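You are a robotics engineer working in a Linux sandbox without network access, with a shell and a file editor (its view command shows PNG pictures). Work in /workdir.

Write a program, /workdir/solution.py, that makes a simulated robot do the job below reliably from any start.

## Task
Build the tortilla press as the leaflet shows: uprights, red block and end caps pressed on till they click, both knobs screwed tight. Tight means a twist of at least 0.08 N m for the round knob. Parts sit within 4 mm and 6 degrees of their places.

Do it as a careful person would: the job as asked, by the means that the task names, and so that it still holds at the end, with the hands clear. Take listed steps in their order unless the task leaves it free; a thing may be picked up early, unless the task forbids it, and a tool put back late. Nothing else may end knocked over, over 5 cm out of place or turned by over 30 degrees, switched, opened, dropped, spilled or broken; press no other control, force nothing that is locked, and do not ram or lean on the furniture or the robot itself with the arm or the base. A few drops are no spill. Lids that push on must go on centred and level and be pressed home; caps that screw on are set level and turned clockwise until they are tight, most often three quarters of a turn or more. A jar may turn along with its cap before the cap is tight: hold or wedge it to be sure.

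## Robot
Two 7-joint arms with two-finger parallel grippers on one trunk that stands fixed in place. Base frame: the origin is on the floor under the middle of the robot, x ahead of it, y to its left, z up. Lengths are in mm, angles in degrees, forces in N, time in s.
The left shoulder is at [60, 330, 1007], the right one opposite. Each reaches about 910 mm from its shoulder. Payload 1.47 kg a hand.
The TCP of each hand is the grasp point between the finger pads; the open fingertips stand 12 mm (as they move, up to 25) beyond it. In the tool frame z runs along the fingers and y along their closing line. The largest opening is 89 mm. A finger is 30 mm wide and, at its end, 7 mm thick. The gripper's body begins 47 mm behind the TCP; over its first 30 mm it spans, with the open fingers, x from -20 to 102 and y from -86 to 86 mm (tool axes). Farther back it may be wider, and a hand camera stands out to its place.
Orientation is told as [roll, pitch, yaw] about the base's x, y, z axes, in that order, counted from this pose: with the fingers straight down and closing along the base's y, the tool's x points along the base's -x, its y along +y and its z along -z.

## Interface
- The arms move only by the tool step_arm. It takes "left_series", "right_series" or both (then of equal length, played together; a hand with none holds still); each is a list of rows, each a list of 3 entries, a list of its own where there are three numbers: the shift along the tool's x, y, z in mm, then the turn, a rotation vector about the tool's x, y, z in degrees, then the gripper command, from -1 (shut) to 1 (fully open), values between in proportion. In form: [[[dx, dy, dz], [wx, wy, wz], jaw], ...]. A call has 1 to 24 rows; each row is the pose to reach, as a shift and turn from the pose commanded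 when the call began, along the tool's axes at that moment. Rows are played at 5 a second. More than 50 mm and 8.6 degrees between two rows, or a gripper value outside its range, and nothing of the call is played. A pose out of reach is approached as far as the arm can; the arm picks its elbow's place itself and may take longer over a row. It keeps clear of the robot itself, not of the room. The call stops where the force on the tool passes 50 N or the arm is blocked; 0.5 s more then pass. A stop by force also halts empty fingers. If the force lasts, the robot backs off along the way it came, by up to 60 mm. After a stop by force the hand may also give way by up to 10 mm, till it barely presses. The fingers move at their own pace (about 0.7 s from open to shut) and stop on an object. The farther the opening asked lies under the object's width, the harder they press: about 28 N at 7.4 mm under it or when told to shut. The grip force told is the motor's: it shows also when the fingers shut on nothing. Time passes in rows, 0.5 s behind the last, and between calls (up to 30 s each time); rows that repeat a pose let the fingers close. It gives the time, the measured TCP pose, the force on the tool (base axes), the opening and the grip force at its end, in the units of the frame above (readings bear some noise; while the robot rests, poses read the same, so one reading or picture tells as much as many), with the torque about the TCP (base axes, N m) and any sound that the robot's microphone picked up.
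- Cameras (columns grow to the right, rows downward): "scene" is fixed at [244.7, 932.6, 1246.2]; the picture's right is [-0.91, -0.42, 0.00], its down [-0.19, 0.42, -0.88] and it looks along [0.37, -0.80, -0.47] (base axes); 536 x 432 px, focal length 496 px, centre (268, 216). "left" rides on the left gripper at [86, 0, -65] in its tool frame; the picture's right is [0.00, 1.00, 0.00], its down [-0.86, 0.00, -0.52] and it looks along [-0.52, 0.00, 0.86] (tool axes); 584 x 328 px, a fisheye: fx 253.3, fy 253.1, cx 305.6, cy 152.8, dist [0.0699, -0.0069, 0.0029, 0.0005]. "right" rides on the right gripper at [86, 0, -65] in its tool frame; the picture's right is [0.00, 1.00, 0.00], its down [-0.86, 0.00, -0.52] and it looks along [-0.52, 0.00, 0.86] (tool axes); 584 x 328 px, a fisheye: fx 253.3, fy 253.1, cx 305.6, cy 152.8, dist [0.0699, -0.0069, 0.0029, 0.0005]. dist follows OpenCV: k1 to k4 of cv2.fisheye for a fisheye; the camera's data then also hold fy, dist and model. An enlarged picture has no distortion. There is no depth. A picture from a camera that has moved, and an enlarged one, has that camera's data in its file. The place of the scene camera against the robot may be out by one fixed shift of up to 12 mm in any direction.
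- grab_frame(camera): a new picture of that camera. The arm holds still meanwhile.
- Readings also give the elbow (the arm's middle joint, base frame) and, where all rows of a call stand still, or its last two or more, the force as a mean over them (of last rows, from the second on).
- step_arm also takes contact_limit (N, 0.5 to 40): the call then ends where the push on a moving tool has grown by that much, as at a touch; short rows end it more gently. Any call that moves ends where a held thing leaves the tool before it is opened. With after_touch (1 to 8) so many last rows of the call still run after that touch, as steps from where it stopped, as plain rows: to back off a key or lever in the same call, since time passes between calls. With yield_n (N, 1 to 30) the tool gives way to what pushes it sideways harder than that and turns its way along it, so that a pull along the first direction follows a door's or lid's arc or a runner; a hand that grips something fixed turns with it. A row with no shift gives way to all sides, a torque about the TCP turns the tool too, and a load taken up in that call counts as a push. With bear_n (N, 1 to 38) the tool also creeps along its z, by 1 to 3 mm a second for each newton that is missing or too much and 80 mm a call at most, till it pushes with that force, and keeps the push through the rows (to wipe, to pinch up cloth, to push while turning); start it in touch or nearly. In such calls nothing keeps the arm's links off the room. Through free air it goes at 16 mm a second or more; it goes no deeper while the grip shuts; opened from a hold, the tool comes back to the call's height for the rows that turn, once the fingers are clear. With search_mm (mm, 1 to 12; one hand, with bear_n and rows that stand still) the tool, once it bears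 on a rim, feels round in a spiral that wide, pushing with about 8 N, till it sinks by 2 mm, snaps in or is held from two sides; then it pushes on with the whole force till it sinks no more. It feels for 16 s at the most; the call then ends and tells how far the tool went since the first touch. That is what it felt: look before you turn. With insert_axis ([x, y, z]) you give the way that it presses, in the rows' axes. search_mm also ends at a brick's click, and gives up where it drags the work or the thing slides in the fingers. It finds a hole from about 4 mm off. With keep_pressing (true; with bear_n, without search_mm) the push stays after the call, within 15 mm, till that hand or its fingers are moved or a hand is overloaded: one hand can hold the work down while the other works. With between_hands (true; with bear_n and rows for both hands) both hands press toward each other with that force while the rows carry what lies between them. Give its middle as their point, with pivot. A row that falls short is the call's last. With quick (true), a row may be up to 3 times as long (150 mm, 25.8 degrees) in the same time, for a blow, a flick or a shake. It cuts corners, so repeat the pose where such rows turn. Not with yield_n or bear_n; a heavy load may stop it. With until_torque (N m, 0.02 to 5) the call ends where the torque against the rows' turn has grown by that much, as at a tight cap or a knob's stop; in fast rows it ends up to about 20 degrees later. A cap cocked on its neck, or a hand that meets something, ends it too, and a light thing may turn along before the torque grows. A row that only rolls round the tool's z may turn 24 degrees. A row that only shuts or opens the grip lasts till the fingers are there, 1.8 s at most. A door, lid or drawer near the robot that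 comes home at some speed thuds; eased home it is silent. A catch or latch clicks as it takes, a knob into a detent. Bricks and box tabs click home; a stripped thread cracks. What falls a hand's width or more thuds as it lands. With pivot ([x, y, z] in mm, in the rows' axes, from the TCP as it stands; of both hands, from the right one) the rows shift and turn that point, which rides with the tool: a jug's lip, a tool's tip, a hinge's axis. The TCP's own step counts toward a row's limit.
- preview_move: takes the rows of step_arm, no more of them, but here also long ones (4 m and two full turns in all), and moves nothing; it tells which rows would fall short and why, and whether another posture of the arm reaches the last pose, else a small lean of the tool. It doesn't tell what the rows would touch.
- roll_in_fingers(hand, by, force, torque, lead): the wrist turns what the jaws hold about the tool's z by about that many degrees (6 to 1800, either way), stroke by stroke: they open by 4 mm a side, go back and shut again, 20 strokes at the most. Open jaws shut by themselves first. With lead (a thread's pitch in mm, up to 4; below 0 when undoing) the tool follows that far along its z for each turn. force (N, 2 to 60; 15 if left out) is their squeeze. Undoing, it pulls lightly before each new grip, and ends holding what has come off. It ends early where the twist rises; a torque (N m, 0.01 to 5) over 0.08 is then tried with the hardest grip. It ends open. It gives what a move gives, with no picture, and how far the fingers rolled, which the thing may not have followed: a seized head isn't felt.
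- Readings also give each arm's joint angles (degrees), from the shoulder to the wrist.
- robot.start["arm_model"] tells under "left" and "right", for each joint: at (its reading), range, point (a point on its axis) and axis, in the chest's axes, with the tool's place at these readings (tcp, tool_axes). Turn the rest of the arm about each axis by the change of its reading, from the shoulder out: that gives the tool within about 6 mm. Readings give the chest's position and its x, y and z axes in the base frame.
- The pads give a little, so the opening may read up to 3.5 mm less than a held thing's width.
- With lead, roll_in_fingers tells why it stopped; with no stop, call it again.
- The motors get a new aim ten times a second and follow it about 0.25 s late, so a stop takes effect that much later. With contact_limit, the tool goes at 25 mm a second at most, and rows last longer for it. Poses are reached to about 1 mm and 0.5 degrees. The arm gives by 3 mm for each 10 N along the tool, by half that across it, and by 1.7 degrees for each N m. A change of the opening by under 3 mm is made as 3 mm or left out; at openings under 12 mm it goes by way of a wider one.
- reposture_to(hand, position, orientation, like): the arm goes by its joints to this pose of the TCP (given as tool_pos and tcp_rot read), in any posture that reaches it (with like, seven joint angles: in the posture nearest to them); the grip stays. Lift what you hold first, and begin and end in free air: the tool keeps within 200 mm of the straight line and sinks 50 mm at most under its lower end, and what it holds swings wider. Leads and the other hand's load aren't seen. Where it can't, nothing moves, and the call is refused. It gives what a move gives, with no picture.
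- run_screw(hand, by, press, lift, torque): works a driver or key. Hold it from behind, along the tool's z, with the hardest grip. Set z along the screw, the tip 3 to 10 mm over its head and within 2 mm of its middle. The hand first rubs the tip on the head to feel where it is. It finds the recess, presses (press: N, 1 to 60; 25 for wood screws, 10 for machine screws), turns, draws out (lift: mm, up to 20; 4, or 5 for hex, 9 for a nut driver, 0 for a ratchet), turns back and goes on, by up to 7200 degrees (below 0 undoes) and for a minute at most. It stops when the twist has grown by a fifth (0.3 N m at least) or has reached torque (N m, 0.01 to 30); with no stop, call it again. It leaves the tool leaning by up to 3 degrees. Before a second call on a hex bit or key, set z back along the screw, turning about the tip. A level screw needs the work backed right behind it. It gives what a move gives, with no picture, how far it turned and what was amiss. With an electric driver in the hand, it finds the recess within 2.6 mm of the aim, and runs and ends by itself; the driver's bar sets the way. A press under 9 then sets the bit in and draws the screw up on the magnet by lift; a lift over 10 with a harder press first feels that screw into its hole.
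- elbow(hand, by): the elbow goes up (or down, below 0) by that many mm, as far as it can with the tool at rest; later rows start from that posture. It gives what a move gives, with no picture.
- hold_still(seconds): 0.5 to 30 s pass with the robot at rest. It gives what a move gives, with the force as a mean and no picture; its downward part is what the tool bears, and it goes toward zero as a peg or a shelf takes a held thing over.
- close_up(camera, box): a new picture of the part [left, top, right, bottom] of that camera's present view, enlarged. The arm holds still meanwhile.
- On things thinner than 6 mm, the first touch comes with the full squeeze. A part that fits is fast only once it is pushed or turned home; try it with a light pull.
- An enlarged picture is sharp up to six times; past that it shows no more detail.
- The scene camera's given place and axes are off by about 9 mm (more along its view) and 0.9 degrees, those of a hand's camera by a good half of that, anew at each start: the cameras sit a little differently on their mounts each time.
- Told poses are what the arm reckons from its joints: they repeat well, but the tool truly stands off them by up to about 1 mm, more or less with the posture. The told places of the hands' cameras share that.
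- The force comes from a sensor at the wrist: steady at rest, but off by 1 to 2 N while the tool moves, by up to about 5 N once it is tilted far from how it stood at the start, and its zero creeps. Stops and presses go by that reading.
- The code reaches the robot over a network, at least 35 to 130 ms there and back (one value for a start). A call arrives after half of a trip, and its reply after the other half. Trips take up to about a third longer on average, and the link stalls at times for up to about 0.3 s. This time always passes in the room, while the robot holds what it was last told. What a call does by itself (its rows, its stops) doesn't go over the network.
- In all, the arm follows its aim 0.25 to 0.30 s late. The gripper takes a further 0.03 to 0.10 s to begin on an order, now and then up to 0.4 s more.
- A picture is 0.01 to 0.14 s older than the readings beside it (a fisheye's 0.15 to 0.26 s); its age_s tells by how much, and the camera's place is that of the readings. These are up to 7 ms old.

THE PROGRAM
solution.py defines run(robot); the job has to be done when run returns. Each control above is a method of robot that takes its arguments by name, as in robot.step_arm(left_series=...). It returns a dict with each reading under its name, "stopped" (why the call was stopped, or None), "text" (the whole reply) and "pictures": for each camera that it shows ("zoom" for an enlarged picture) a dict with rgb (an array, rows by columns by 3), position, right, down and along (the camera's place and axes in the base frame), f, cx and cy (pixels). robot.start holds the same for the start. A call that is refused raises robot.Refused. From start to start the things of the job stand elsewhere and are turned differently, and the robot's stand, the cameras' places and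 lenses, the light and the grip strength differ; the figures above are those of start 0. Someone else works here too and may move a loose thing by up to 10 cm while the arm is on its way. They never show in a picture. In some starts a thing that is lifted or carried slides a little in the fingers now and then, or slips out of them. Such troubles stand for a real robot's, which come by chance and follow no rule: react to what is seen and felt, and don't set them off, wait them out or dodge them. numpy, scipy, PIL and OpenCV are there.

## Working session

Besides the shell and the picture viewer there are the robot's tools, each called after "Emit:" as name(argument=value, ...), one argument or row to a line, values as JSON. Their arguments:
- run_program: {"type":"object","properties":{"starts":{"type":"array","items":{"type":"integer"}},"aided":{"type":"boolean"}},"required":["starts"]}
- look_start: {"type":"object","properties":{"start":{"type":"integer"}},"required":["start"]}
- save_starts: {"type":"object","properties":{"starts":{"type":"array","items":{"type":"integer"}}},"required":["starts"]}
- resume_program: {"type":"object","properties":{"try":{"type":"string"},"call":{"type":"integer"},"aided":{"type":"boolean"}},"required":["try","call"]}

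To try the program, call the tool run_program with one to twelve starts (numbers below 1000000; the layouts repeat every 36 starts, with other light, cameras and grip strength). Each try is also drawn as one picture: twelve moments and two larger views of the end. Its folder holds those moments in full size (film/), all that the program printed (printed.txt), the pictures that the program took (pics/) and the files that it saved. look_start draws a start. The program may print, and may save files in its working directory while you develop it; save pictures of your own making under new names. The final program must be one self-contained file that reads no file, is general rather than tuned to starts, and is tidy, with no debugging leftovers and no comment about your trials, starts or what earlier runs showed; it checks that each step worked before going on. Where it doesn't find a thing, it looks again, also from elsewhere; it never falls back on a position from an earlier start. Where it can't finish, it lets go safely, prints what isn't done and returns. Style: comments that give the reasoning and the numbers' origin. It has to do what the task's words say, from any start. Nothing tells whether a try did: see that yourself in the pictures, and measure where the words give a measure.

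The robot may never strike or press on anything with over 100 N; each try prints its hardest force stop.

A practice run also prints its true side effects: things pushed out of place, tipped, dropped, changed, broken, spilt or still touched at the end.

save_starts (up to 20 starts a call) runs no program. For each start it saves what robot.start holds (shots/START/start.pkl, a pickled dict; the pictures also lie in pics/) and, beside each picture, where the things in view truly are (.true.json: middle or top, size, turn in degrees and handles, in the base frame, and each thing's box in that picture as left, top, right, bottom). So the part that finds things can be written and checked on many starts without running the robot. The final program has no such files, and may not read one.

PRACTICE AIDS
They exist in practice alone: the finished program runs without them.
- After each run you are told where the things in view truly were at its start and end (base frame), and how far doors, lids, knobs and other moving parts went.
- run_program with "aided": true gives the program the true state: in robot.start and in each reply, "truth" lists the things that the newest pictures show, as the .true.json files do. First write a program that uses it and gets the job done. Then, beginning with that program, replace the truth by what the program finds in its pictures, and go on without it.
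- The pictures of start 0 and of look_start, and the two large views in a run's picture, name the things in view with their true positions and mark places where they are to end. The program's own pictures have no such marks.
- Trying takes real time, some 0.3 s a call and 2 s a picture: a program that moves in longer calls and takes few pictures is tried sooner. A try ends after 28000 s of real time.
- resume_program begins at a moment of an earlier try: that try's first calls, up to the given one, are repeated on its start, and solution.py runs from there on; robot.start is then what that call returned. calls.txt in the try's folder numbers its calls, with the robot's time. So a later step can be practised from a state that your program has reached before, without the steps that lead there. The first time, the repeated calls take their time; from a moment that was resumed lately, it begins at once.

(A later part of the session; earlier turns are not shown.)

```bash
cd /workdir && cat src/a_geom.py src/b_shape.py src/c_parts.py
```

```text
import copy
import functools
import itertools

import cv2
import numpy as np
from scipy.optimize import least_squares
from scipy.spatial.transform import Rotation

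# ----------------------------------------------------------------------------
# Poses: 4 x 4 matrices, lengths in mm, angles in degrees
# ----------------------------------------------------------------------------
X, Y, Z = AXES = np.eye(3)


def vec(*values):
    return np.array(values, float)


def unit(v):
    return v / np.maximum(np.linalg.norm(v, axis=-1, keepdims=True), 1e-9)


def turn(axis, degrees):
    return Rotation.from_rotvec(np.asarray(axis, float) * degrees, degrees=True).as_matrix()


def pose(position=(0, 0, 0), rotation=None):
    T = np.eye(4)
    T[:3, 3] = position
    if rotation is not None:
        T[:3, :3] = rotation
    return T


def inv(T):
    return pose(-T[:3, :3].T @ T[:3, 3], T[:3, :3].T)


def apply(T, points):
    return np.asarray(points, float) @ T[:3, :3].T + T[:3, 3]


def apply_each(stack, points):
    """The points under each pose of a stack."""
    return np.asarray(points, float) @ stack[:, :3, :3].transpose(0, 2, 1) + stack[:, None, :3, 3]


def shifted(T, offset):
    """T moved by an offset that is given in the outer frame."""
    return pose(offset) @ T


def nudged(T, step):
    """T moved by step[:3] and turned about its own origin by step[3:], in the outer axes."""
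    return pose(T[:3, 3] + step[:3], turn(step[3:], 1) @ T[:3, :3])


def rotvec(R):
    return Rotation.from_matrix(R).as_rotvec(degrees=True)


def difference(A, B):
    """The step that nudges B into A."""
    return np.r_[A[:3, 3] - B[:3, 3], rotvec(A[:3, :3] @ B[:3, :3].T)]


def gap(A, B):
    """Distance and angle between two poses."""
    step = difference(A, B)
    return np.linalg.norm(step[:3]), np.linalg.norm(step[3:])


def angle(a, b):
    return np.degrees(np.arccos(np.clip(unit(a) @ unit(b), -1, 1)))


def heading(v):
    return np.degrees(np.arctan2(v[1], v[0]))


def wrap(degrees):
    return (degrees + 180) % 360 - 180


def aligning(a, b):
    """The smallest rotation that takes direction a to direction b."""
    axis = np.cross(a, b)
    if np.linalg.norm(axis) < 1e-6:
        axis = np.cross(a, X if abs(unit(a)[0]) < 0.9 else Y)
    return turn(unit(axis), angle(a, b))


# ----------------------------------------------------------------------------
# Shapes: boxes and rods, with the edges and colours that a camera can see of them
# ----------------------------------------------------------------------------
PLAIN, HOLE, METAL = range(3)   # kinds of edge
COLOURS = ("wood", "yellow", "brown", "red", "black", "pale", "steel", "hole", "gaudy", "tinted")
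FLAT = 1e-3                     # length of the second normal of an edge that has no second face


class Shape:
    """A rigid thing. Each edge sample is a short piece of a rounded edge: a point on the axis
    of the rounding, the edge's direction, both faces' normals, the radius, a weight and a kind.
    Each spot is a surface point with its colour, a weight and its normal."""

    def __init__(self, name, spacing=4.0):
        self.name, self.spacing = name, spacing
        self.boxes, self.rods, self.samples, self.spots = [], [], [], []

    def line(self, a, b, n1, n2, rounding=0.0, weight=1.0, kind=PLAIN):
        length = np.linalg.norm(b - a)
        margin = min(0.25, (1.5 + rounding) / length)
        for s in np.linspace(margin, 1 - margin, max(2, int(length / self.spacing))):
            point = a + s * (b - a) - rounding * (n1 + n2)
            self.samples.append(np.r_[point, unit(b - a), n1, n2, rounding, weight, kind])

    def ring(self, centre, normal, radius, side=1.0, rounding=0.0, weight=1.0, kind=PLAIN):
        """The rim of a rod's end. A mere mark on a face has no side face, told by side = FLAT;
        a hole's rim has side = -FLAT, which points to its dark side."""
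        u = unit(np.cross(normal, X if abs(normal[0]) < 0.9 else Y))
        for a in np.linspace(0, 360, max(14, int(6.3 * radius / self.spacing)), endpoint=False):
            out = turn(normal, a) @ u
            point = centre + radius * out - rounding * (normal + side * out)
            self.samples.append(np.r_[point, np.cross(normal, out), normal, side * out, rounding, weight, kind])

    def hole(self, centre, normal, radius, weight=1.0):
        self.ring(centre, normal, radius, -FLAT, weight=weight, kind=HOLE)
        self.spot("hole", centre, normal, 4)

    def spot(self, colour, point, normal, weight=1.0):
        self.spots.append(np.r_[point, COLOURS.index(colour), weight, normal])

    def box(self, low, high, rounding=0.0, weight=1.0, colour=None):
        low, high = vec(*low), vec(*high)
        self.boxes.append((low, high))
        for k in range(3):
            i, j = (k + 1) % 3, (k + 2) % 3
            for si, sj in itertools.product((-1, 1), repeat=2) if weight else ():
                a = low.copy()
                a[i], a[j] = (low, high)[si > 0][i], (low, high)[sj > 0][j]
                self.line(a, a + AXES[k] * (high - low), si * AXES[i], sj * AXES[j], rounding, weight)
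            for side, u, v in itertools.product((0, 1), (0.25, 0.75), (0.25, 0.75)) if colour else ():
                share = side * AXES[k] + u * AXES[i] + v * AXES[j]
                self.spot(colour, low + share * (high - low), (2 * side - 1) * AXES[k])

    def rod(self, x, y, z0, z1, radius, weight=1.0, kind=PLAIN, colour=None):
        """A cylinder along z. Its two outlines are samples with no normals, one for each side."""
        self.rods.append((vec(x, y, (z0 + z1) / 2), radius, (z1 - z0) / 2))
        for z in np.linspace(z0 + 1.5, z1 - 1.5, max(3, int((z1 - z0) / self.spacing))):
            for side in (-1, 1):
                self.samples.append(np.r_[x, y, z, side * Z, np.zeros(6), radius, weight, kind])
        for share, a in itertools.product((0.3, 0.7), range(0, 360, 45)) if colour else ():
            out = turn(Z, a) @ X
            self.spot(colour, vec(x, y, z0 + share * (z1 - z0)) + radius * out, out)

    def done(self):
        self.samples = np.array(self.samples).reshape(-1, 15)
        self.spots = np.array(self.spots).reshape(-1, 8)
        corners = [low + vec(*share) * (high - low) for low, high in self.boxes
                   for share in itertools.product((0, 1), repeat=3)]
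        corners += [centre + turn(Z, a) @ vec(radius, 0, side * half) for centre, radius, half in self.rods
                    for a in range(0, 360, 30) for side in (-1, 1)]
        self.corners = np.array(corners)
        self.core = np.array([low + share * (high - low) for low, high in self.boxes for share in (0.3, 0.5, 0.7)]
                             + [centre for centre, _, _ in self.rods])
        self.middle = (self.corners.min(0) + self.corners.max(0)) / 2
        self.radius = np.linalg.norm(self.corners - self.middle, axis=1).max()
        return self

    def distance(self, points):
        """Signed distance from the surface, below 0 inside."""
        offsets = [np.abs(points - (low + high) / 2) - (high - low) / 2 for low, high in self.boxes]
        for centre, radius, half in self.rods:
            d = points - centre
            offsets.append(np.stack([np.hypot(d[..., 0], d[..., 1]) - radius, np.abs(d[..., 2]) - half], -1))
        return np.min([np.linalg.norm(np.maximum(q, 0), axis=-1) + np.minimum(q.max(-1), 0) for q in offsets], 0)

    def hides(self, points, eye, grow):
        """Which points have some of the shape, grown by so many mm, between them and the eye."""
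        ray = eye - points
        ray = np.where(np.abs(ray) < 1e-9, 1e-9, ray)
        hidden = np.zeros(len(points), bool)
        for low, high in self.boxes:
            t0, t1 = (low - grow - points) / ray, (high + grow - points) / ray
            hidden |= np.maximum(np.minimum(t0, t1).max(1), 0) < np.minimum(np.maximum(t0, t1).min(1), 1)
        for centre, radius, half in self.rods:
            d = points - centre
            a = (ray[:, :2] ** 2).sum(1)
            nearest = -(d[:, :2] * ray[:, :2]).sum(1) / a
            square = nearest ** 2 - ((d[:, :2] ** 2).sum(1) - (radius + grow) ** 2) / a
            chord = np.sqrt(np.maximum(square, 0))
            t0, t1 = (-half - grow - d[:, 2]) / ray[:, 2], (half + grow - d[:, 2]) / ray[:, 2]
            enter = np.maximum(np.maximum(nearest - chord, np.minimum(t0, t1)), 0)
            hidden |= (square > 0) & (enter < np.minimum(np.minimum(nearest + chord, np.maximum(t0, t1)), 1))
        return hidden

    def seen_spots(self, eye):
        facing = (self.spots[:, 5:] * unit(eye - self.spots[:, :3])).sum(1) > 0.3
        return self.spots[facing & ~self.hides(self.spots[:, :3], eye, -0.9)]

    def edges(self, eye):
        """The edge samples that an eye sees: points, directions, weights, kinds and second normals."""
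        s = self.samples
        axis, along, n1, n2, radius = s[:, :3], s[:, 3:6], s[:, 6:9], s[:, 9:12], s[:, 12:13]
        sight = unit(eye - axis)
        f1, f2 = (n1 * sight).sum(1), (n2 * sight).sum(1)
        outward = unit(np.cross(along, sight))
        outward *= np.where(((n1 + n2) * outward).sum(1) < 0, -1, 1)[:, None]
        crease = (f1 > 0.05) & (f2 > 0.05)
        points = axis + radius * np.where(crease[:, None], unit(n1 + n2), outward)
        # Between two faces of one colour an edge is faint and its highlight wanders.
        weight = s[:, 13] * np.where(crease, 0.4, 1.0)
        seen = (~n1.any(1) | (np.maximum(f1, f2) > 0.15)) & ~self.hides(points, eye, -0.9)
        seen &= np.abs((along * sight).sum(1)) < 0.95
        return points[seen], along[seen], weight[seen], s[seen, 14], n2[seen]


# ----------------------------------------------------------------------------
# The kit. All sizes were measured on enlarged pictures of the parts.
# The press frame lies in the middle of the base's top, x toward the tall posts.
# As the leaflet shows, the pins go in along +y, from the side of the plate's stud.
# ----------------------------------------------------------------------------
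BASE_HEIGHT = 34.0
MORTISE_DEPTH = 22.0
HINGE_X = 105.0                 # the cheeks stand at -105, the posts at +105
CHEEK_Y, POST_Y = 32.0, 25.0    # middles of the mortises
PLATE_HINGE_Z, LEVER_HINGE_Z = 26.0, 71.0
SIDES = (X, -X, Y, -Y, Z, -Z)


def kit_part(shape, colour, symmetry, rests, holds, grams, perches=()):
    """symmetry: how many turns about z leave it the same. rests: its directions that can point up
    while it lies safely; perches: those in which it may be found, but is not to be set down.
    holds: (closing axis, width, points to grip about) for the fingers."""
    shape.colour, shape.rests, shape.perches, shape.holds, shape.grams = colour, rests, perches, holds, grams
    shape.twins = [pose(rotation=turn(Z, 360 * k / symmetry)) for k in range(symmetry)]
    return shape.done()


def make_base():
    s = Shape("base", 5)
    s.box((-140, -85, -BASE_HEIGHT), (140, 85, 0), weight=0.6)
    for x, y in ((-HINGE_X, CHEEK_Y), (-HINGE_X, -CHEEK_Y), (HINGE_X, POST_Y), (HINGE_X, -POST_Y)):
        for side in (-1, 1):
            s.line(vec(x - 18.4, y + side * 9.4, 0), vec(x + 18.4, y + side * 9.4, 0), Z, -side * FLAT * Y, 0, 2, HOLE)
            s.line(vec(x + side * 18.4, y - 9.4, 0), vec(x + side * 18.4, y + 9.4, 0), Z, -side * FLAT * X, 0, 2, HOLE)
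    s.ring(vec(0, 0, 0.2), Z, 68, FLAT)
    for a in range(0, 360, 30):
        s.spot("pale", turn(Z, a) @ vec(55, 0, 0), Z)
    return kit_part(s, "wood", 1, [Z], [], 1000)


def make_upright(name, length, hole_z):
    """Origin in the middle; the hole is at the +z end and runs along y."""
    s = Shape(name, 3)
    s.box((-18, -9, -length / 2), (18, 9, length / 2), 1.0, colour="brown")
    for side in (-1, 1):
        s.hole(vec(0, side * 9, hole_z + MORTISE_DEPTH - length / 2), side * Y, 5.9)
    # Held 45 mm or more over its foot, it can go 10 mm into the mortise with the fingers clear.
    points = [vec(0, 0, z - length / 2) for z in np.arange(length - 12, 20, -11)]
    perches = [Z, -Z, turn(Z, 30) @ Y, turn(Z, -30) @ Y]     # on end, or propped on the edge of a board
    return kit_part(s, "brown", 2, [Y, X], [(X, 36, points), (Y, 18, points)], 0.42 * length, perches)


def add_stud(s, x, y, z):
    s.rod(x, y, z, z + 11, 3, kind=METAL, colour="steel")
    s.ring(vec(x, y, z + 11), Z, 3, rounding=0.6, kind=METAL)
    s.spot("steel", vec(x, y, z + 11), Z, 6)


def make_plate():
    """Origin in the middle of the underside; the rib's tongue points along -x."""
    s = Shape("plate", 5)
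    s.box((-75, -75, 0), (75, 75, 14), 0.5, colour="wood")
    s.box((-120, -22, 14), (60, 22, 38), 0.7, colour="wood")
    s.hole(vec(-15, 0, 38), Z, 5.4, 2)
    for side in (-1, 1):
        s.hole(vec(-HINGE_X, side * 22, PLATE_HINGE_Z), side * Y, 5.7)
    add_stud(s, 45, -53, 14)
    # Slab and rib together balance at x = -11.
    return kit_part(s, "wood", 1, [Z], [(Y, 44, [vec(-11, 0, 26)])], 300)


def make_lever():
    """Origin in the middle of the bar; the hole is at the +x end."""
    s = Shape("lever", 5)
    s.box((-127.5, -15, -13), (127.5, 15, 13), 1.0, colour="wood")
    for side in (-1, 1):
        s.hole(vec(112.5, side * 15, 0), side * Y, 5.9)
    add_stud(s, -109.5, 0, 13)
    points = [vec(x, 0, 0) for x in (0, -20, 20)]
    return kit_part(s, "wood", 1, [Z], [(Y, 30, points), (Z, 26, points)], 120, [Y, -Y])


def make_block():
    """Origin at the root of its peg. It can balance on the peg, or tip over it to one side."""
    s = Shape("block", 3)
    s.box((-28, -16, 0), (28, 16, 20), 1.0, colour="red")
    s.rod(0, 0, -13, 0, 5, 0.5)
    perches = [Z, turn(X, -48) @ Z, turn(Y, 29) @ Z]
    holds = [(Y, 32, [vec(x, 0, 10) for x in (0, -14, 14)]), (X, 56, [vec(0, 0, 10)])]
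    return kit_part(s, "red", 2, [-Z, Y, X], holds, 25, perches)


def make_pin(name, length):
    """Origin under the head; the shaft runs along +z."""
    s = Shape(name, 2.5)
    s.box((-10, -10, -16), (10, 10, 0), 1.5, colour="black")
    s.rod(0, 0, 0, length, 5, kind=METAL, colour="steel")
    s.ring(vec(0, 0, length), Z, 5, rounding=1, weight=2, kind=METAL)
    points = [vec(0, 0, z) for z in (-10, -14, -18, -22)]
    return kit_part(s, "black", 4, [X], [(X, 20, points)], 60)


def make_cap():
    """Origin at the mouth of its bore; the body lies along +z."""
    s = Shape("cap", 2)
    s.box((-10, -10, 0), (10, 10, 18), 1.0, colour="red")
    s.hole(vec(0, 0, 0), -Z, 5.5)
    points = [vec(0, 0, z) for z in (10, 14, 18, 22)]
    return kit_part(s, "red", 4, [X, Z, -Z], [(X, 20, points)], 8)


def make_knob():
    """Origin at the mouth of its thread. On its side it leans on head and foot, 17 degrees off level."""
    s = Shape("knob", 2)
    s.rod(0, 0, 0, 15, 9, colour="brown")
    s.rod(0, 0, 19, 30, 15, colour="brown")
    s.rods[-1] = (vec(0, 0, 24.5), 15, 7.5)     # the solid head includes its cone and its rounded top
    s.ring(vec(0, 0, 0), -Z, 9)
    s.ring(vec(0, 0, 19), -Z, 15)
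    s.ring(vec(0, 0, 32), Z, 15, rounding=3)
    s.hole(vec(0, 0, 0), -Z, 3.3, 0.5)
    s.spot("brown", vec(0, 0, 32), Z, 4)
    return kit_part(s, "brown", 24, [Z, -Z, turn(X, -73) @ Z], [(X, 30, [vec(0, 0, 25)])], 10)


def make_board(name, fittings):
    """A 330 x 240 mm tray, origin in the middle of its top, with its low frames and rests."""
    s = Shape(name, 8)
    s.box((-165, -120, -10), (165, 120, 0), 1.0)
    for x, y in itertools.product(np.linspace(-150, 150, 7), np.linspace(-105, 105, 5)):
        s.spot("yellow", vec(x, y, 0), Z)
    for x, y, length, width, height in fittings:
        s.box((x - length / 2, y - width / 2, 0), (x + length / 2, y + width / 2, height), weight=2)
    return kit_part(s, "yellow", 1, [Z], [], 0)


def make_leaflet():
    """An A3 card that leans back by 27 degrees; z runs up along it from the middle of its lower edge."""
    s = Shape("leaflet", 12)
    s.box((0, -210, 0), (3, 210, 297), weight=0)
    s.line(vec(0, -210, 0), vec(0, 210, 0), -X, -Z)
    for side in (-1, 1):    # only its lower part is in the pictures that look down on the table
        s.line(vec(0, side * 210, 0), vec(0, side * 210, 110), -X, side * Y, weight=2)
    for y in np.linspace(-200, 200, 11):
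        s.spot("pale", vec(0, y, 5), -X)
        s.spot("pale", vec(0, y, 14), -X)
        s.spot("tinted", vec(-12, y, -6), -X, 2)    # the table before it
    return kit_part(s, "pale", 1, [turn(Y, -27) @ Z], [], 0)


def make_clutter():
    """A column of space over a spot where gloves or a cloth lie; they are about 100 mm high."""
    s = Shape("clutter")
    s.box((-20, -20, 0), (20, 20, 100), weight=0)
    return kit_part(s, "gaudy", 1, [Z], [], 0)


LEAFLET, CLUTTER = make_leaflet(), make_clutter()
BASE, PLATE, LEVER, BLOCK, CAP, KNOB = make_base(), make_plate(), make_lever(), make_block(), make_cap(), make_knob()
CHEEK = make_upright("cheek", 68, PLATE_HINGE_Z)
POST = make_upright("post", 112, LEVER_HINGE_Z)
LONG_PIN, SHORT_PIN = make_pin("long pin", 94), make_pin("short pin", 80)
PLATE_BOARD = make_board("plate board", [(-125, 5, 28, 45, 10), (-125, 75, 28, 45, 10), (90, -87, 56, 32, 16)])
LEVER_BOARD = make_board("lever board", [(130, 88, 28, 45, 10), (130, 19, 28, 45, 10),
                                         (27, 88, 7, 28, 5), (26, 34, 7, 28, 5)])

KIT = {PLATE: 1, LEVER: 1, LONG_PIN: 1, SHORT_PIN: 1, POST: 2, CHEEK: 2, BLOCK: 1, KNOB: 2, CAP: 2}    # largest first

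# Where each part belongs, in the press frame.
ALONG_PIN = turn(X, -90)
CHEEK_SEATS = [pose((-HINGE_X, y, 34 - MORTISE_DEPTH)) for y in (CHEEK_Y, -CHEEK_Y)]
POST_SEATS = [pose((HINGE_X, y, 56 - MORTISE_DEPTH)) for y in (POST_Y, -POST_Y)]
PLATE_SEAT = pose()
LONG_PIN_SEAT = pose((-HINGE_X, -CHEEK_Y - 9, PLATE_HINGE_Z), ALONG_PIN)
BLOCK_SEAT = pose((-15, 0, 38))
LEVER_SEAT = pose((HINGE_X - 112.5, 0, LEVER_HINGE_Z))
SHORT_PIN_SEAT = pose((HINGE_X, -POST_Y - 9, LEVER_HINGE_Z), ALONG_PIN)
CAP_SEATS = [pose((HINGE_X, POST_Y + 9, LEVER_HINGE_Z), ALONG_PIN),
             pose((-HINGE_X, CHEEK_Y + 9, PLATE_HINGE_Z), ALONG_PIN)]
KNOB_SEATS = [PLATE_SEAT @ pose((45, -53, 14)), LEVER_SEAT @ pose((-109.5, 0, 13))]


# ----------------------------------------------------------------------------
# The hand, in the tool frame, measured on pictures from the other hand
# ----------------------------------------------------------------------------
CAMERA_MOUNT = pose((86, 0, -65), np.array([Y, unit(vec(-0.855, 0, -0.519)), unit(vec(-0.519, 0, 0.855))]).T)
FULL_OPENING = 88.8


def tip_reach(opening):
    """How far the fingertips stand beyond the TCP: they swing on 55 mm links."""
    return np.sqrt(55 ** 2 - (opening / 2 - 8.9) ** 2) - 30


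def knuckle(opening):
    """(y, z) of the outer corner of a finger's linkage."""
    table = (0, 22, 53, 89)
    return np.interp(opening, table, (52, 63, 76, 87)), np.interp(opening, table, (-37, -43, -52, -68))


def hand_shape(opening):
    """The parts of the hand that stand in its own camera's view."""
    s, half, tip = Shape("hand"), opening / 2, tip_reach(opening)
    for side in (-1, 1):
        for x, y0, y1, z0, z1 in ((15, 0, 7, -40, 0), (8, 7, 13, -45, -7), (14, 3, 20, -75, -39), (12, 15, 45, -75, -48)):
            low, high = sorted((side * (half + y0), side * (half + y1)))
            s.box((-x, low, tip + z0), (x, high, tip + z1), weight=0)
    s.box((-25, -55, -150), (28, 55, -46), weight=0)
    return s.done()


def hand_balls(opening):
    """The hand as balls: x, y, z, radius, and the share of a safety margin that each needs.
    The pads are known best and have to come closest."""
    half, tip = opening / 2, tip_reach(opening)
    corner_y, corner_z = knuckle(opening)
    finger = [(x, half + 3.5, tip - z, 3.5, 0) for x in (-11.5, -4, 4, 11.5) for z in (3.5, 11, 19, 27, 36)]
    finger += [(0, half + 6.5, tip - z, 6.5, 0.1) for z in (13, 22, 31, 40)]
    finger += [(x, half + y, tip - z, 7.5, 0.2) for x in (-6, 6) for y, z in ((12, 46), (21, 53), (29, 60))]
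    finger += [(0, corner_y - 8, corner_z - 2, 9, 0.4), (0, (corner_y + half + 21) / 2, (corner_z + tip - 62) / 2, 9, 0.4)]
    balls = finger + [(x, -y, z, r, share) for x, y, z, r, share in finger]
    balls += [(x, y, -59, 13, 0.4) for x in (-8, 15) for y in (-40, -20, 0, 20, 40)]
    balls += [(0, y, z, r, 1) for y in (-25, 0, 25) for z, r in ((-85, 30), (-120, 36))]
    balls += [(-43, 0, z, 20, 1) for z in (-112, -138)]
    balls += [(90, 0, -72, 21, 0.6), (68, 0, -94, 11, 1), (50, 0, -108, 11, 1)]
    balls += [(0, 0, z, 43, 1) for z in (-160, -195, -230, -260)]
    return np.array(balls)
```

```bash
cd /workdir && cat src/d_vision.py src/e_arm.py
```

```text
# ----------------------------------------------------------------------------
# Pictures, and fitting a shape's edges to them
# ----------------------------------------------------------------------------
class View:
    """An enlarged picture of a hand's camera: a plain pinhole picture."""

    def __init__(self, picture, arm):
        self.arm, self.opening, self.hand = arm, arm.opening, hand_shape(arm.opening)
        axes = np.array([picture["right"], picture["down"], picture["along"]], float).T
        self.told = pose(picture["position"], Rotation.from_matrix(axes).as_matrix())
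        self.tool = arm.pose
        self.carried = [(arm.held.shape, self.tool @ arm.in_hand, 1.0)] if arm.held else []
        self.focal, self.centre = picture["f"], vec(picture["cx"], picture["cy"]) - 0.5
        self.rgb = np.asarray(picture["rgb"])
        self.size = vec(*self.rgb.shape[1::-1])
        self.blurs = {}

    @property
    def camera(self):
        return self.told @ self.arm.mount_error

    def from_tool(self):
        """The same picture with its place told in the tool frame, for fitting what the hand holds."""
        view = copy.copy(self)
        view.told, view.tool, view.carried = inv(self.tool) @ self.told, np.eye(4), []
        return view

    def project(self, points):
        q = apply(inv(self.camera), points)
        return q[..., :2] / np.maximum(q[..., 2:], 1) * self.focal + self.centre

    def shows(self, points, border=3, screens=()):
        """Which points are in the picture and behind neither the fingers nor one of the screens."""
        uv, eye = self.project(points), self.camera[:3, 3]
        seen = ((uv > border) & (uv < self.size - 1 - border)).all(1)
        for shape, T, grow in [(self.hand, self.tool, 1.5)] + self.carried + [(shape, T, -0.3) for shape, T in screens]:
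            back = inv(T)
            seen[seen] = ~shape.hides(apply(back, points[seen]), apply(back, eye), grow)
        return seen

    def blurred(self, sigma):
        level = round(2 * np.log2(sigma))
        if level not in self.blurs:
            self.blurs = dict(list(self.blurs.items())[-2:])
            self.blurs[level] = cv2.GaussianBlur(self.rgb.astype(np.float32), (0, 0), 2 ** (level / 2))
        return self.blurs[level]

    def colours(self):
        """How well each pixel matches each of COLOURS, 0 to 255. The camera's cast is taken out with the
        white of the base's disc, and brightness is told against the wood in the picture. The hue, from
        red (0) to yellow (1), stays the same under the white sheen that glossy faces take on."""
        r, g, b = (self.blurred(1) / self.arm.white).transpose(2, 0, 1) + 1
        hue, vivid = (g - b) / np.maximum(r - b, 3), (r - b) / r
        wood = ramp(hue, 0.4, 0.47) * ramp(vivid, 0.12, 0.22)
        bright = r / (np.median(r[wood > 0.8]) if (wood > 0.8).mean() > 0.03 else 125)
        hole_width = 2 * int(0.04 * self.focal) + 1     # a 12 mm hole, from 150 mm or farther
        around = cv2.morphologyEx(r, cv2.MORPH_CLOSE, np.ones((hole_width, hole_width), np.uint8))
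        pale = ramp(vivid, 0.22, 0.12) * ramp(bright, 0.42, 0.6)
        maps = {"wood": wood * ramp(vivid, 0.56, 0.46) * ramp(bright, 0.6, 0.85),
                "yellow": ramp(hue, 0.54, 0.59) * ramp(vivid, 0.33, 0.42),
                "brown": ramp(hue, 0.47, 0.41) * ramp(bright, 0.95, 0.75) * ramp(vivid, 0.02, 0.12)
                         * np.maximum(ramp(hue, 0.12, 0.2), ramp(vivid, 0.5, 0.35)),
                "red": ramp(hue, 0.24, 0.16) * ramp(vivid, 0.25, 0.42) * ramp(bright, 0.3, 0.5),
                "black": ramp(vivid, 0.25, 0.14) * ramp(bright, 0.6, 0.42),
                "pale": pale, "steel": ramp(vivid, 0.26, 0.14),
                "hole": ramp(r / around, 0.8, 0.55), "gaudy": ramp(vivid, 0.6, 0.68), "tinted": wood}
        return (255 * np.dstack([maps[name] for name in COLOURS])).astype(np.uint8)


def ramp(x, nought, one):
    return np.clip((x - nought) / (one - nought), 0, 1)


def sample(image, uv):
    uv = np.clip(uv, -1e4, 1e4).astype(np.float32)
    return cv2.remap(image, uv[..., 0], uv[..., 1], cv2.INTER_LINEAR, borderMode=cv2.BORDER_REPLICATE)


def contrast(slope):
    """The strength of a relative change of colour. Shadows change only the brightness, so hue counts more."""
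    bright = slope.mean(-1, keepdims=True)
    return np.sqrt(bright[..., 0] ** 2 + 4 * ((slope - bright) ** 2).sum(-1))


class Crossings:
    """What a picture shows across each visible edge sample of a group of shapes, within span mm."""

    def __init__(self, view, members, T, screens, span):
        self.view = view
        eye = view.camera[:3, 3]
        self.scale = view.focal / max(apply(inv(view.camera), apply(T @ members[0][1], members[0][0].middle))[2], 60)
        step = max(1.0, span * self.scale / 9)
        self.steps = step * np.arange(-9, 10) if step > 1 else np.arange(-np.ceil(span * self.scale) - 2, np.ceil(span * self.scale) + 3)
        columns = []
        for k, (shape, place) in enumerate(members):
            points, along, weight, kind, inward = shape.edges(apply(inv(T @ place), eye))
            others = [(s, T @ p) for s, p in members[:k] + members[k + 1:]]
            seen = view.shows(apply(T @ place, points), 4, list(screens) + others)
            R = place[:3, :3].T
            columns.append([c[seen] for c in (apply(place, points), along @ R, weight, kind, inward @ R)])
        self.points, along, self.weight, kind, inward = (np.concatenate(c) for c in zip(*columns))
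        if not len(self.points):
            return
        self.uv = view.project(apply(T, self.points))
        tangent = unit(view.project(apply(T, self.points + along)) - self.uv)
        self.normal = np.c_[-tangent[:, 1], tangent[:, 0]]
        image = view.blurred(max(0.8, 0.6 * step))
        across = np.r_[self.steps[0] - step, self.steps, self.steps[-1] + step]
        line = self.uv[:, None] + across[None, :, None] * self.normal[:, None]
        colours = np.mean([sample(image, line + k * tangent[:, None]) for k in (-3, -1.5, 0, 1.5, 3)], 0)
        slope = (colours[:, 2:] - colours[:, :-2]) / (colours[:, 2:] + colours[:, :-2] + 40)
        strength = contrast(slope)
        # A shiny rod has bright streaks of its own, so only its change from grey to wood counts.
        strength[kind == METAL] = 1.5 * np.abs(slope[..., 0] - slope[..., 2])[kind == METAL]
        darker = np.sign(((view.project(apply(T, self.points + unit(inward))) - self.uv) * self.normal).sum(1))
        strength[(kind == HOLE)[:, None] & (slope.mean(-1) * darker[:, None] > 0)] *= 0.2
        before, after = np.roll(strength, 1, 1), np.roll(strength, -1, 1)
        is_peak = (strength >= before) & (strength > after)
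        is_peak[:, [0, -1]] = False
        self.peaks = self.steps + step * np.clip(0.5 * (before - after) / np.minimum(before + after - 2 * strength, -1e-9), -1, 1)
        # Grain and noise give about 0.01, the faintest true edges 0.02, dark parts 0.1 and more.
        self.merit = is_peak * strength ** 2 / (strength ** 2 + 0.025 ** 2) * (0.6 + 0.4 * strength / strength.max(1, keepdims=True).clip(1e-6))

    def match(self, T, spread):
        """For each sample, the way in mm to the best edge within about spread mm, and that edge's merit."""
        now = ((self.view.project(apply(T, self.points)) - self.uv) * self.normal).sum(1)
        ways = (self.peaks - now[:, None]) / self.scale
        merit = self.merit * np.exp(-0.5 * (ways / max(spread, 1 / self.scale)) ** 2)
        rows, best = np.arange(len(now)), merit.argmax(1)
        return ways[rows, best], merit[rows, best]

    def slopes(self, T):
        """How each sample moves across its edge with a nudge of the group, and with one of the camera."""
        camera = self.view.camera
        world = apply(T, self.points)
        q = apply(inv(camera), world)
        g = np.c_[self.normal, -(self.normal * q[:, :2]).sum(1) / q[:, 2]] * self.view.focal / self.scale / q[:, 2:]
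        outer = g @ camera[:3, :3].T
        return np.c_[outer, np.radians(np.cross(world - T[:3, 3], outer)), -g, -np.radians(np.cross(q, g))]


def fit(members, T, views, spread, spans=(6, 3, 1.5), screens=(), calibrate=False):
    """Moves a group of (shape, place) from T till its edges lie on those in the views.
    spread: how far T may be off, three lengths and three angles about the outer axes.
    With calibrate, the mounting error of the views' camera is found along with it.
    Returns the pose and the share of the visible edges that were found there, 0 to 1."""
    start, count = T, 12 if calibrate else 6
    prior = 1 / np.r_[spread, 5, 5, 12, 1, 1, 1][:count] ** 2
    for span in spans:
        sets = [Crossings(view, members, T, screens, span) for view in views]
        sets = [c for c in sets if len(c.points) > 5]
        if not sets:
            return T, 0.0
        for share in (0.6, 0.45, 0.3, 0.3):
            offset = np.r_[difference(T, start), difference(views[0].arm.mount_error, np.eye(4))][:count]
            H, b = np.diag(prior), -prior * offset
            for c in sets:
                way, merit = c.match(T, share * span)
                # Errors of neighbouring samples go together: a picture is worth about 40 readings of 0.25 mm.
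                w = c.weight * merit / (1 + (way / (0.3 * span)) ** 2) * min(1, 40 / c.weight.sum()) / 0.25 ** 2
                J = c.slopes(T)[:, :count]
                H, b = H + J.T @ (J * w[:, None]), b + J.T @ (w * way)
            step = np.linalg.solve(H, b)
            T = nudged(T, step[:6])
            if calibrate:
                views[0].arm.mount_error = views[0].arm.mount_error @ nudged(np.eye(4), step[6:])
    found = sum(c.weight @ c.match(T, 0.5 * spans[-1])[1] for c in sets)
    return T, found / sum(c.weight.sum() for c in sets)


def alone(shape):
    return [(shape, np.eye(4))]


# ----------------------------------------------------------------------------
# The arms
# ----------------------------------------------------------------------------
DOWN = np.diag([-1.0, 1.0, -1.0])   # the tool's axes at roll, pitch and yaw 0
UPPER_ARM, FOREARM = 297.7, 351.2   # these four lengths are those of robot.start["arm_model"]
WRIST_BACK, WRIST_ASIDE = 247.0, 76.0
WRIST_RADIUS = 52.0


class Trouble(Exception):
    """A step did not work out."""


def hand_rotation(twist, swing=(0, 0, 0)):
    """The fingers down and turned by twist about the vertical, then swung by a level rotation vector."""
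    return turn(swing, 1) @ turn(Z, twist) @ DOWN


def twist_and_swing(R):
    swing = aligning(-Z, R[:, 2])
    return heading(swing.T @ R @ DOWN @ X), rotvec(swing)


class Arm:
    def __init__(self, link, side):
        self.link, self.side = link, side
        self.sign = 1 if side == "left" else -1
        start = link.robot.start
        self.model, self.chest = start["arm_model"][side], pose(start["chest position"], np.array(start["chest axes"]).T)
        self.shoulder = apply(self.chest, self.model["point"][0])
        self.lens = {key: start["pictures"][side][key] for key in ("f", "fy", "cx", "cy", "dist")}
        self.picture_size = start["pictures"][side]["rgb"].shape[1::-1]
        self.mount_error = np.eye(4)
        self.white = np.float32([1.07, 1.02, 0.91])     # warm daylight, until the disc has been seen
        self.asked_opening = FULL_OPENING
        self.held, self.in_hand, self.width = None, None, 0.0   # a Thing, its pose in the tool frame, the opening
        self.busy = False

    def reading(self, name):
        return np.array(self.link.last[f"{self.side}_{name}"], float)

    @property
    def pose(self):
        R = Rotation.from_euler("xyz", self.reading("tcp_rot"), degrees=True).as_matrix()
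        return pose(self.reading("tool_pos"), R @ DOWN)

    @property
    def opening(self):
        return float(self.reading("opening"))

    @property
    def force(self):
        return self.reading("contact_force")

    @property
    def roll(self):
        return -self.sign * self.reading("joint angles")[6]

    @property
    def other(self):
        return self.link.arms[self.sign > 0]

    def balls(self):
        """The hand, roughly, for the other hand to keep clear of: x, y, z and radius."""
        balls = np.array([(0, 0, 8, 24), (0, 0, -20, 34), (0, 30, -55, 38), (0, -30, -55, 38), (0, 0, -110, 60),
                          (0, 0, -170, 48), (0, 0, -220, 48), (0, 0, -270, 48), (90, 0, -72, 24), (55, 0, -100, 20)], float)
        return np.c_[apply(self.pose, balls[:, :3]), balls[:, 3]]

    def posture(self, tools):
        """For a stack of tool poses: the share of the arm's length needed, the last joint's angle
        (about the tool's z, 0 with the camera away from the shoulder) and the wrist's place."""
        z, hub = tools[..., :3, 2], tools[..., :3, 3] - WRIST_BACK * tools[..., :3, 2]
        out = hub - self.shoulder
        ahead = unit(np.cross(z, np.cross(Z, out)))
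        wrist = hub - WRIST_ASIDE * ahead
        stretch = np.linalg.norm(wrist - self.shoulder, axis=-1) / (UPPER_ARM + FOREARM)
        x = tools[..., :3, 0]
        return stretch, np.degrees(np.arctan2((np.cross(ahead, x) * z).sum(-1), (ahead * x).sum(-1))), wrist

    def tool_at(self, angles):
        """The tool's pose at these joint angles, to about 6 mm."""
        model, T = self.model, self.chest
        for point, R in zip(np.array(model["point"]), turn(unit(np.array(model["axis"])), (angles - model["at"])[:, None])):
            T = T @ pose(point - R @ point, R)
        return T @ pose(model["tcp"], np.array(model["tool_axes"]).T)

    def angles_for(self, T):
        """Joint angles that reach T with the elbow up and all joints well inside their ranges, or None."""
        low, high = np.array(self.model["range"]).T
        easy = vec(-self.sign * heading(T[:3, 3] - self.shoulder), 10, 0, 100, 0, 70, 0)
        weights = 1 / vec(600, 900, 400, 3000, 1000, 1500, 3000)

        def misfit(angles):
            tight = np.maximum(np.maximum(low + 25 - angles, angles - high + 25), 0)
            return np.r_[difference(self.tool_at(angles), T) * (0.1, 0.1, 0.1, 0.5, 0.5, 0.5), (angles - easy) * weights, tight / 60]

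        fits = [least_squares(misfit, easy + (0, 0, 0, 0, 0, bend, roll), bounds=(low + 3, high - 3), max_nfev=40)
                for bend in (0, -90) for roll in (-120, 0, 120)]
        best = min(fits, key=lambda result: result.cost)
        return best.x if np.abs(best.fun[:6]).max() < 0.5 else None

    def within_reach(self, T):
        """T, drawn level toward the shoulder if it needs over 95 % of the arm's length."""
        while self.posture(T)[0] > 0.95:
            T = shifted(T, 4 * unit((self.shoulder - self.posture(T)[2]) * (1, 1, 0.3)))
        return T

    def rows(self, poses):
        local = [inv(self.pose) @ T for T in poses]
        jaw = float(np.clip(2 * self.asked_opening / FULL_OPENING - 1, -1, 1))
        return [[T[:3, 3].tolist(), rotvec(T[:3, :3]).tolist(), jaw] for T in local]

    def follow(self, poses, **options):
        """Plays poses, one a row, and tells why the arm stopped short, if it did."""
        for k in range(0, len(poses), 22):
            chunk = list(poses[k:k + 22])
            # The arm ends a little off its aim; a row more keeps the first step of a call legal.
            chunk = line_poses(self.pose, chunk[0], 49, 8.4) + chunk[1:]
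            if len(chunk) > 24:
                return "it fell short"
            stopped = self.link.call("step_arm", **{self.side + "_series": self.rows(chunk)}, **options)["stopped"]
            self.check_hold()
            if stopped:
                return stopped
        return None

    def move(self, T, step=45, **options):
        return self.follow(line_poses(self.pose, T, step), **options)

    def shift(self, offset, step=45, **options):
        return self.move(shifted(self.pose, offset), step, **options)

    def stay(self, count=1, **options):
        return self.link.call("step_arm", **{self.side + "_series": self.rows([self.pose] * count)}, **options)

    def grip(self, opening):
        self.asked_opening = opening
        self.stay()

    def check_hold(self):
        """Held parts are 18 mm wide at least, and the fingers shut as soon as one is gone."""
        if self.held and self.opening < self.width - 4:
            thing, self.held = self.held, None
            thing.T, thing.sure = self.pose @ self.in_hand, False
            raise Trouble(f"the {thing.shape.name} slipped out of the fingers")

    def reaches(self, poses):
        """Whether the arm, from its present posture, can follow these poses."""
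        kept = [poses[k] for k in np.unique(np.linspace(0, len(poses) - 1, 24).round().astype(int))]
        return "fall short" not in self.link.call("preview_move", **{self.side + "_series": self.rows(kept)})["text"]

    @property
    def contorted(self):
        """The arm picks its elbow's place as it goes, and in time winds its first and third joints against each other."""
        angles = np.abs(self.reading("joint angles"))
        return angles[0] > 125 or angles[2] > 100 or angles[4] > 135 or self.reading("elbow")[2] < self.shoulder[2]

    def reposture(self, T, angles):
        """Goes to T by the joints, in the posture nearest to the angles; tells whether there was a way."""
        orientation = Rotation.from_matrix(T[:3, :3] @ DOWN).as_euler("xyz", degrees=True).tolist()
        try:
            self.link.call("reposture_to", hand=self.side, position=T[:3, 3].tolist(), orientation=orientation, like=angles.tolist())
        except self.link.robot.Refused:
            log("reposture refused", pp(T), angles)  # DEBUG
            return False
        self.check_hold()
        return True

    def look(self, point, radius):
        """An enlarged picture of so many mm around a point."""
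        if self.link.moved:     # a picture is up to 0.26 s old, and the arm settles for some tenths more
            self.link.call("hold_still", seconds=0.5)
        q = apply(inv(self.pose @ CAMERA_MOUNT @ self.mount_error), point)
        x, y = q[:2] / max(q[2], 30)
        half = float(np.clip(radius * np.linalg.norm(q) / max(q[2], 30) ** 2, 0.2, 0.9))
        # The picture comes square, as wide as the box, so a flat box can reach past the fisheye's top.
        lens = self.lens
        K = np.array([[lens["f"], 0, lens["cx"]], [0, lens["fy"], lens["cy"]], [0, 0, 1]])
        ends = cv2.fisheye.distortPoints(np.array([[[x - half, y], [x + half, y]]]), K, vec(*lens["dist"]))[0]
        width, height = self.picture_size
        left = int(np.clip(ends[0, 0], 0, width - 60))
        right = int(np.clip(ends[1, 0], left + 60, width))
        row = int(np.clip(ends[:, 1].mean(), 8, height - 8))
        reply = self.link.call("close_up", camera=self.side, box=[left, row - 8, right, row + 8])
        return View(reply["pictures"]["zoom"], self)


def line_poses(A, B, step, degrees=8.0):
    """Even steps from A to B, without A."""
    way = difference(B, A)
    count = int(max(1, np.ceil(np.linalg.norm(way[:3]) / step), np.ceil(np.linalg.norm(way[3:]) / degrees)))
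    return [nudged(A, way * k / count) for k in range(1, count + 1)]


class Link:
    """Makes the calls and keeps the newest readings."""

    def __init__(self, robot):
        self.robot, self.last, self.moved = robot, robot.start, False
        self.clicks = 0
        self.arms = [Arm(self, "left"), Arm(self, "right")]

    def call(self, name, **arguments):
        reply = getattr(self.robot, name)(**arguments)
        if "left_tool_pos" in reply:
            self.last = reply
        if name != "preview_move":
            self.moved = name not in ("hold_still", "close_up")
        self.clicks += any(line.startswith("heard") and "snap" in line for line in reply["text"].splitlines())
        trace_call(self, name, arguments, reply)  # DEBUG
        return reply
```

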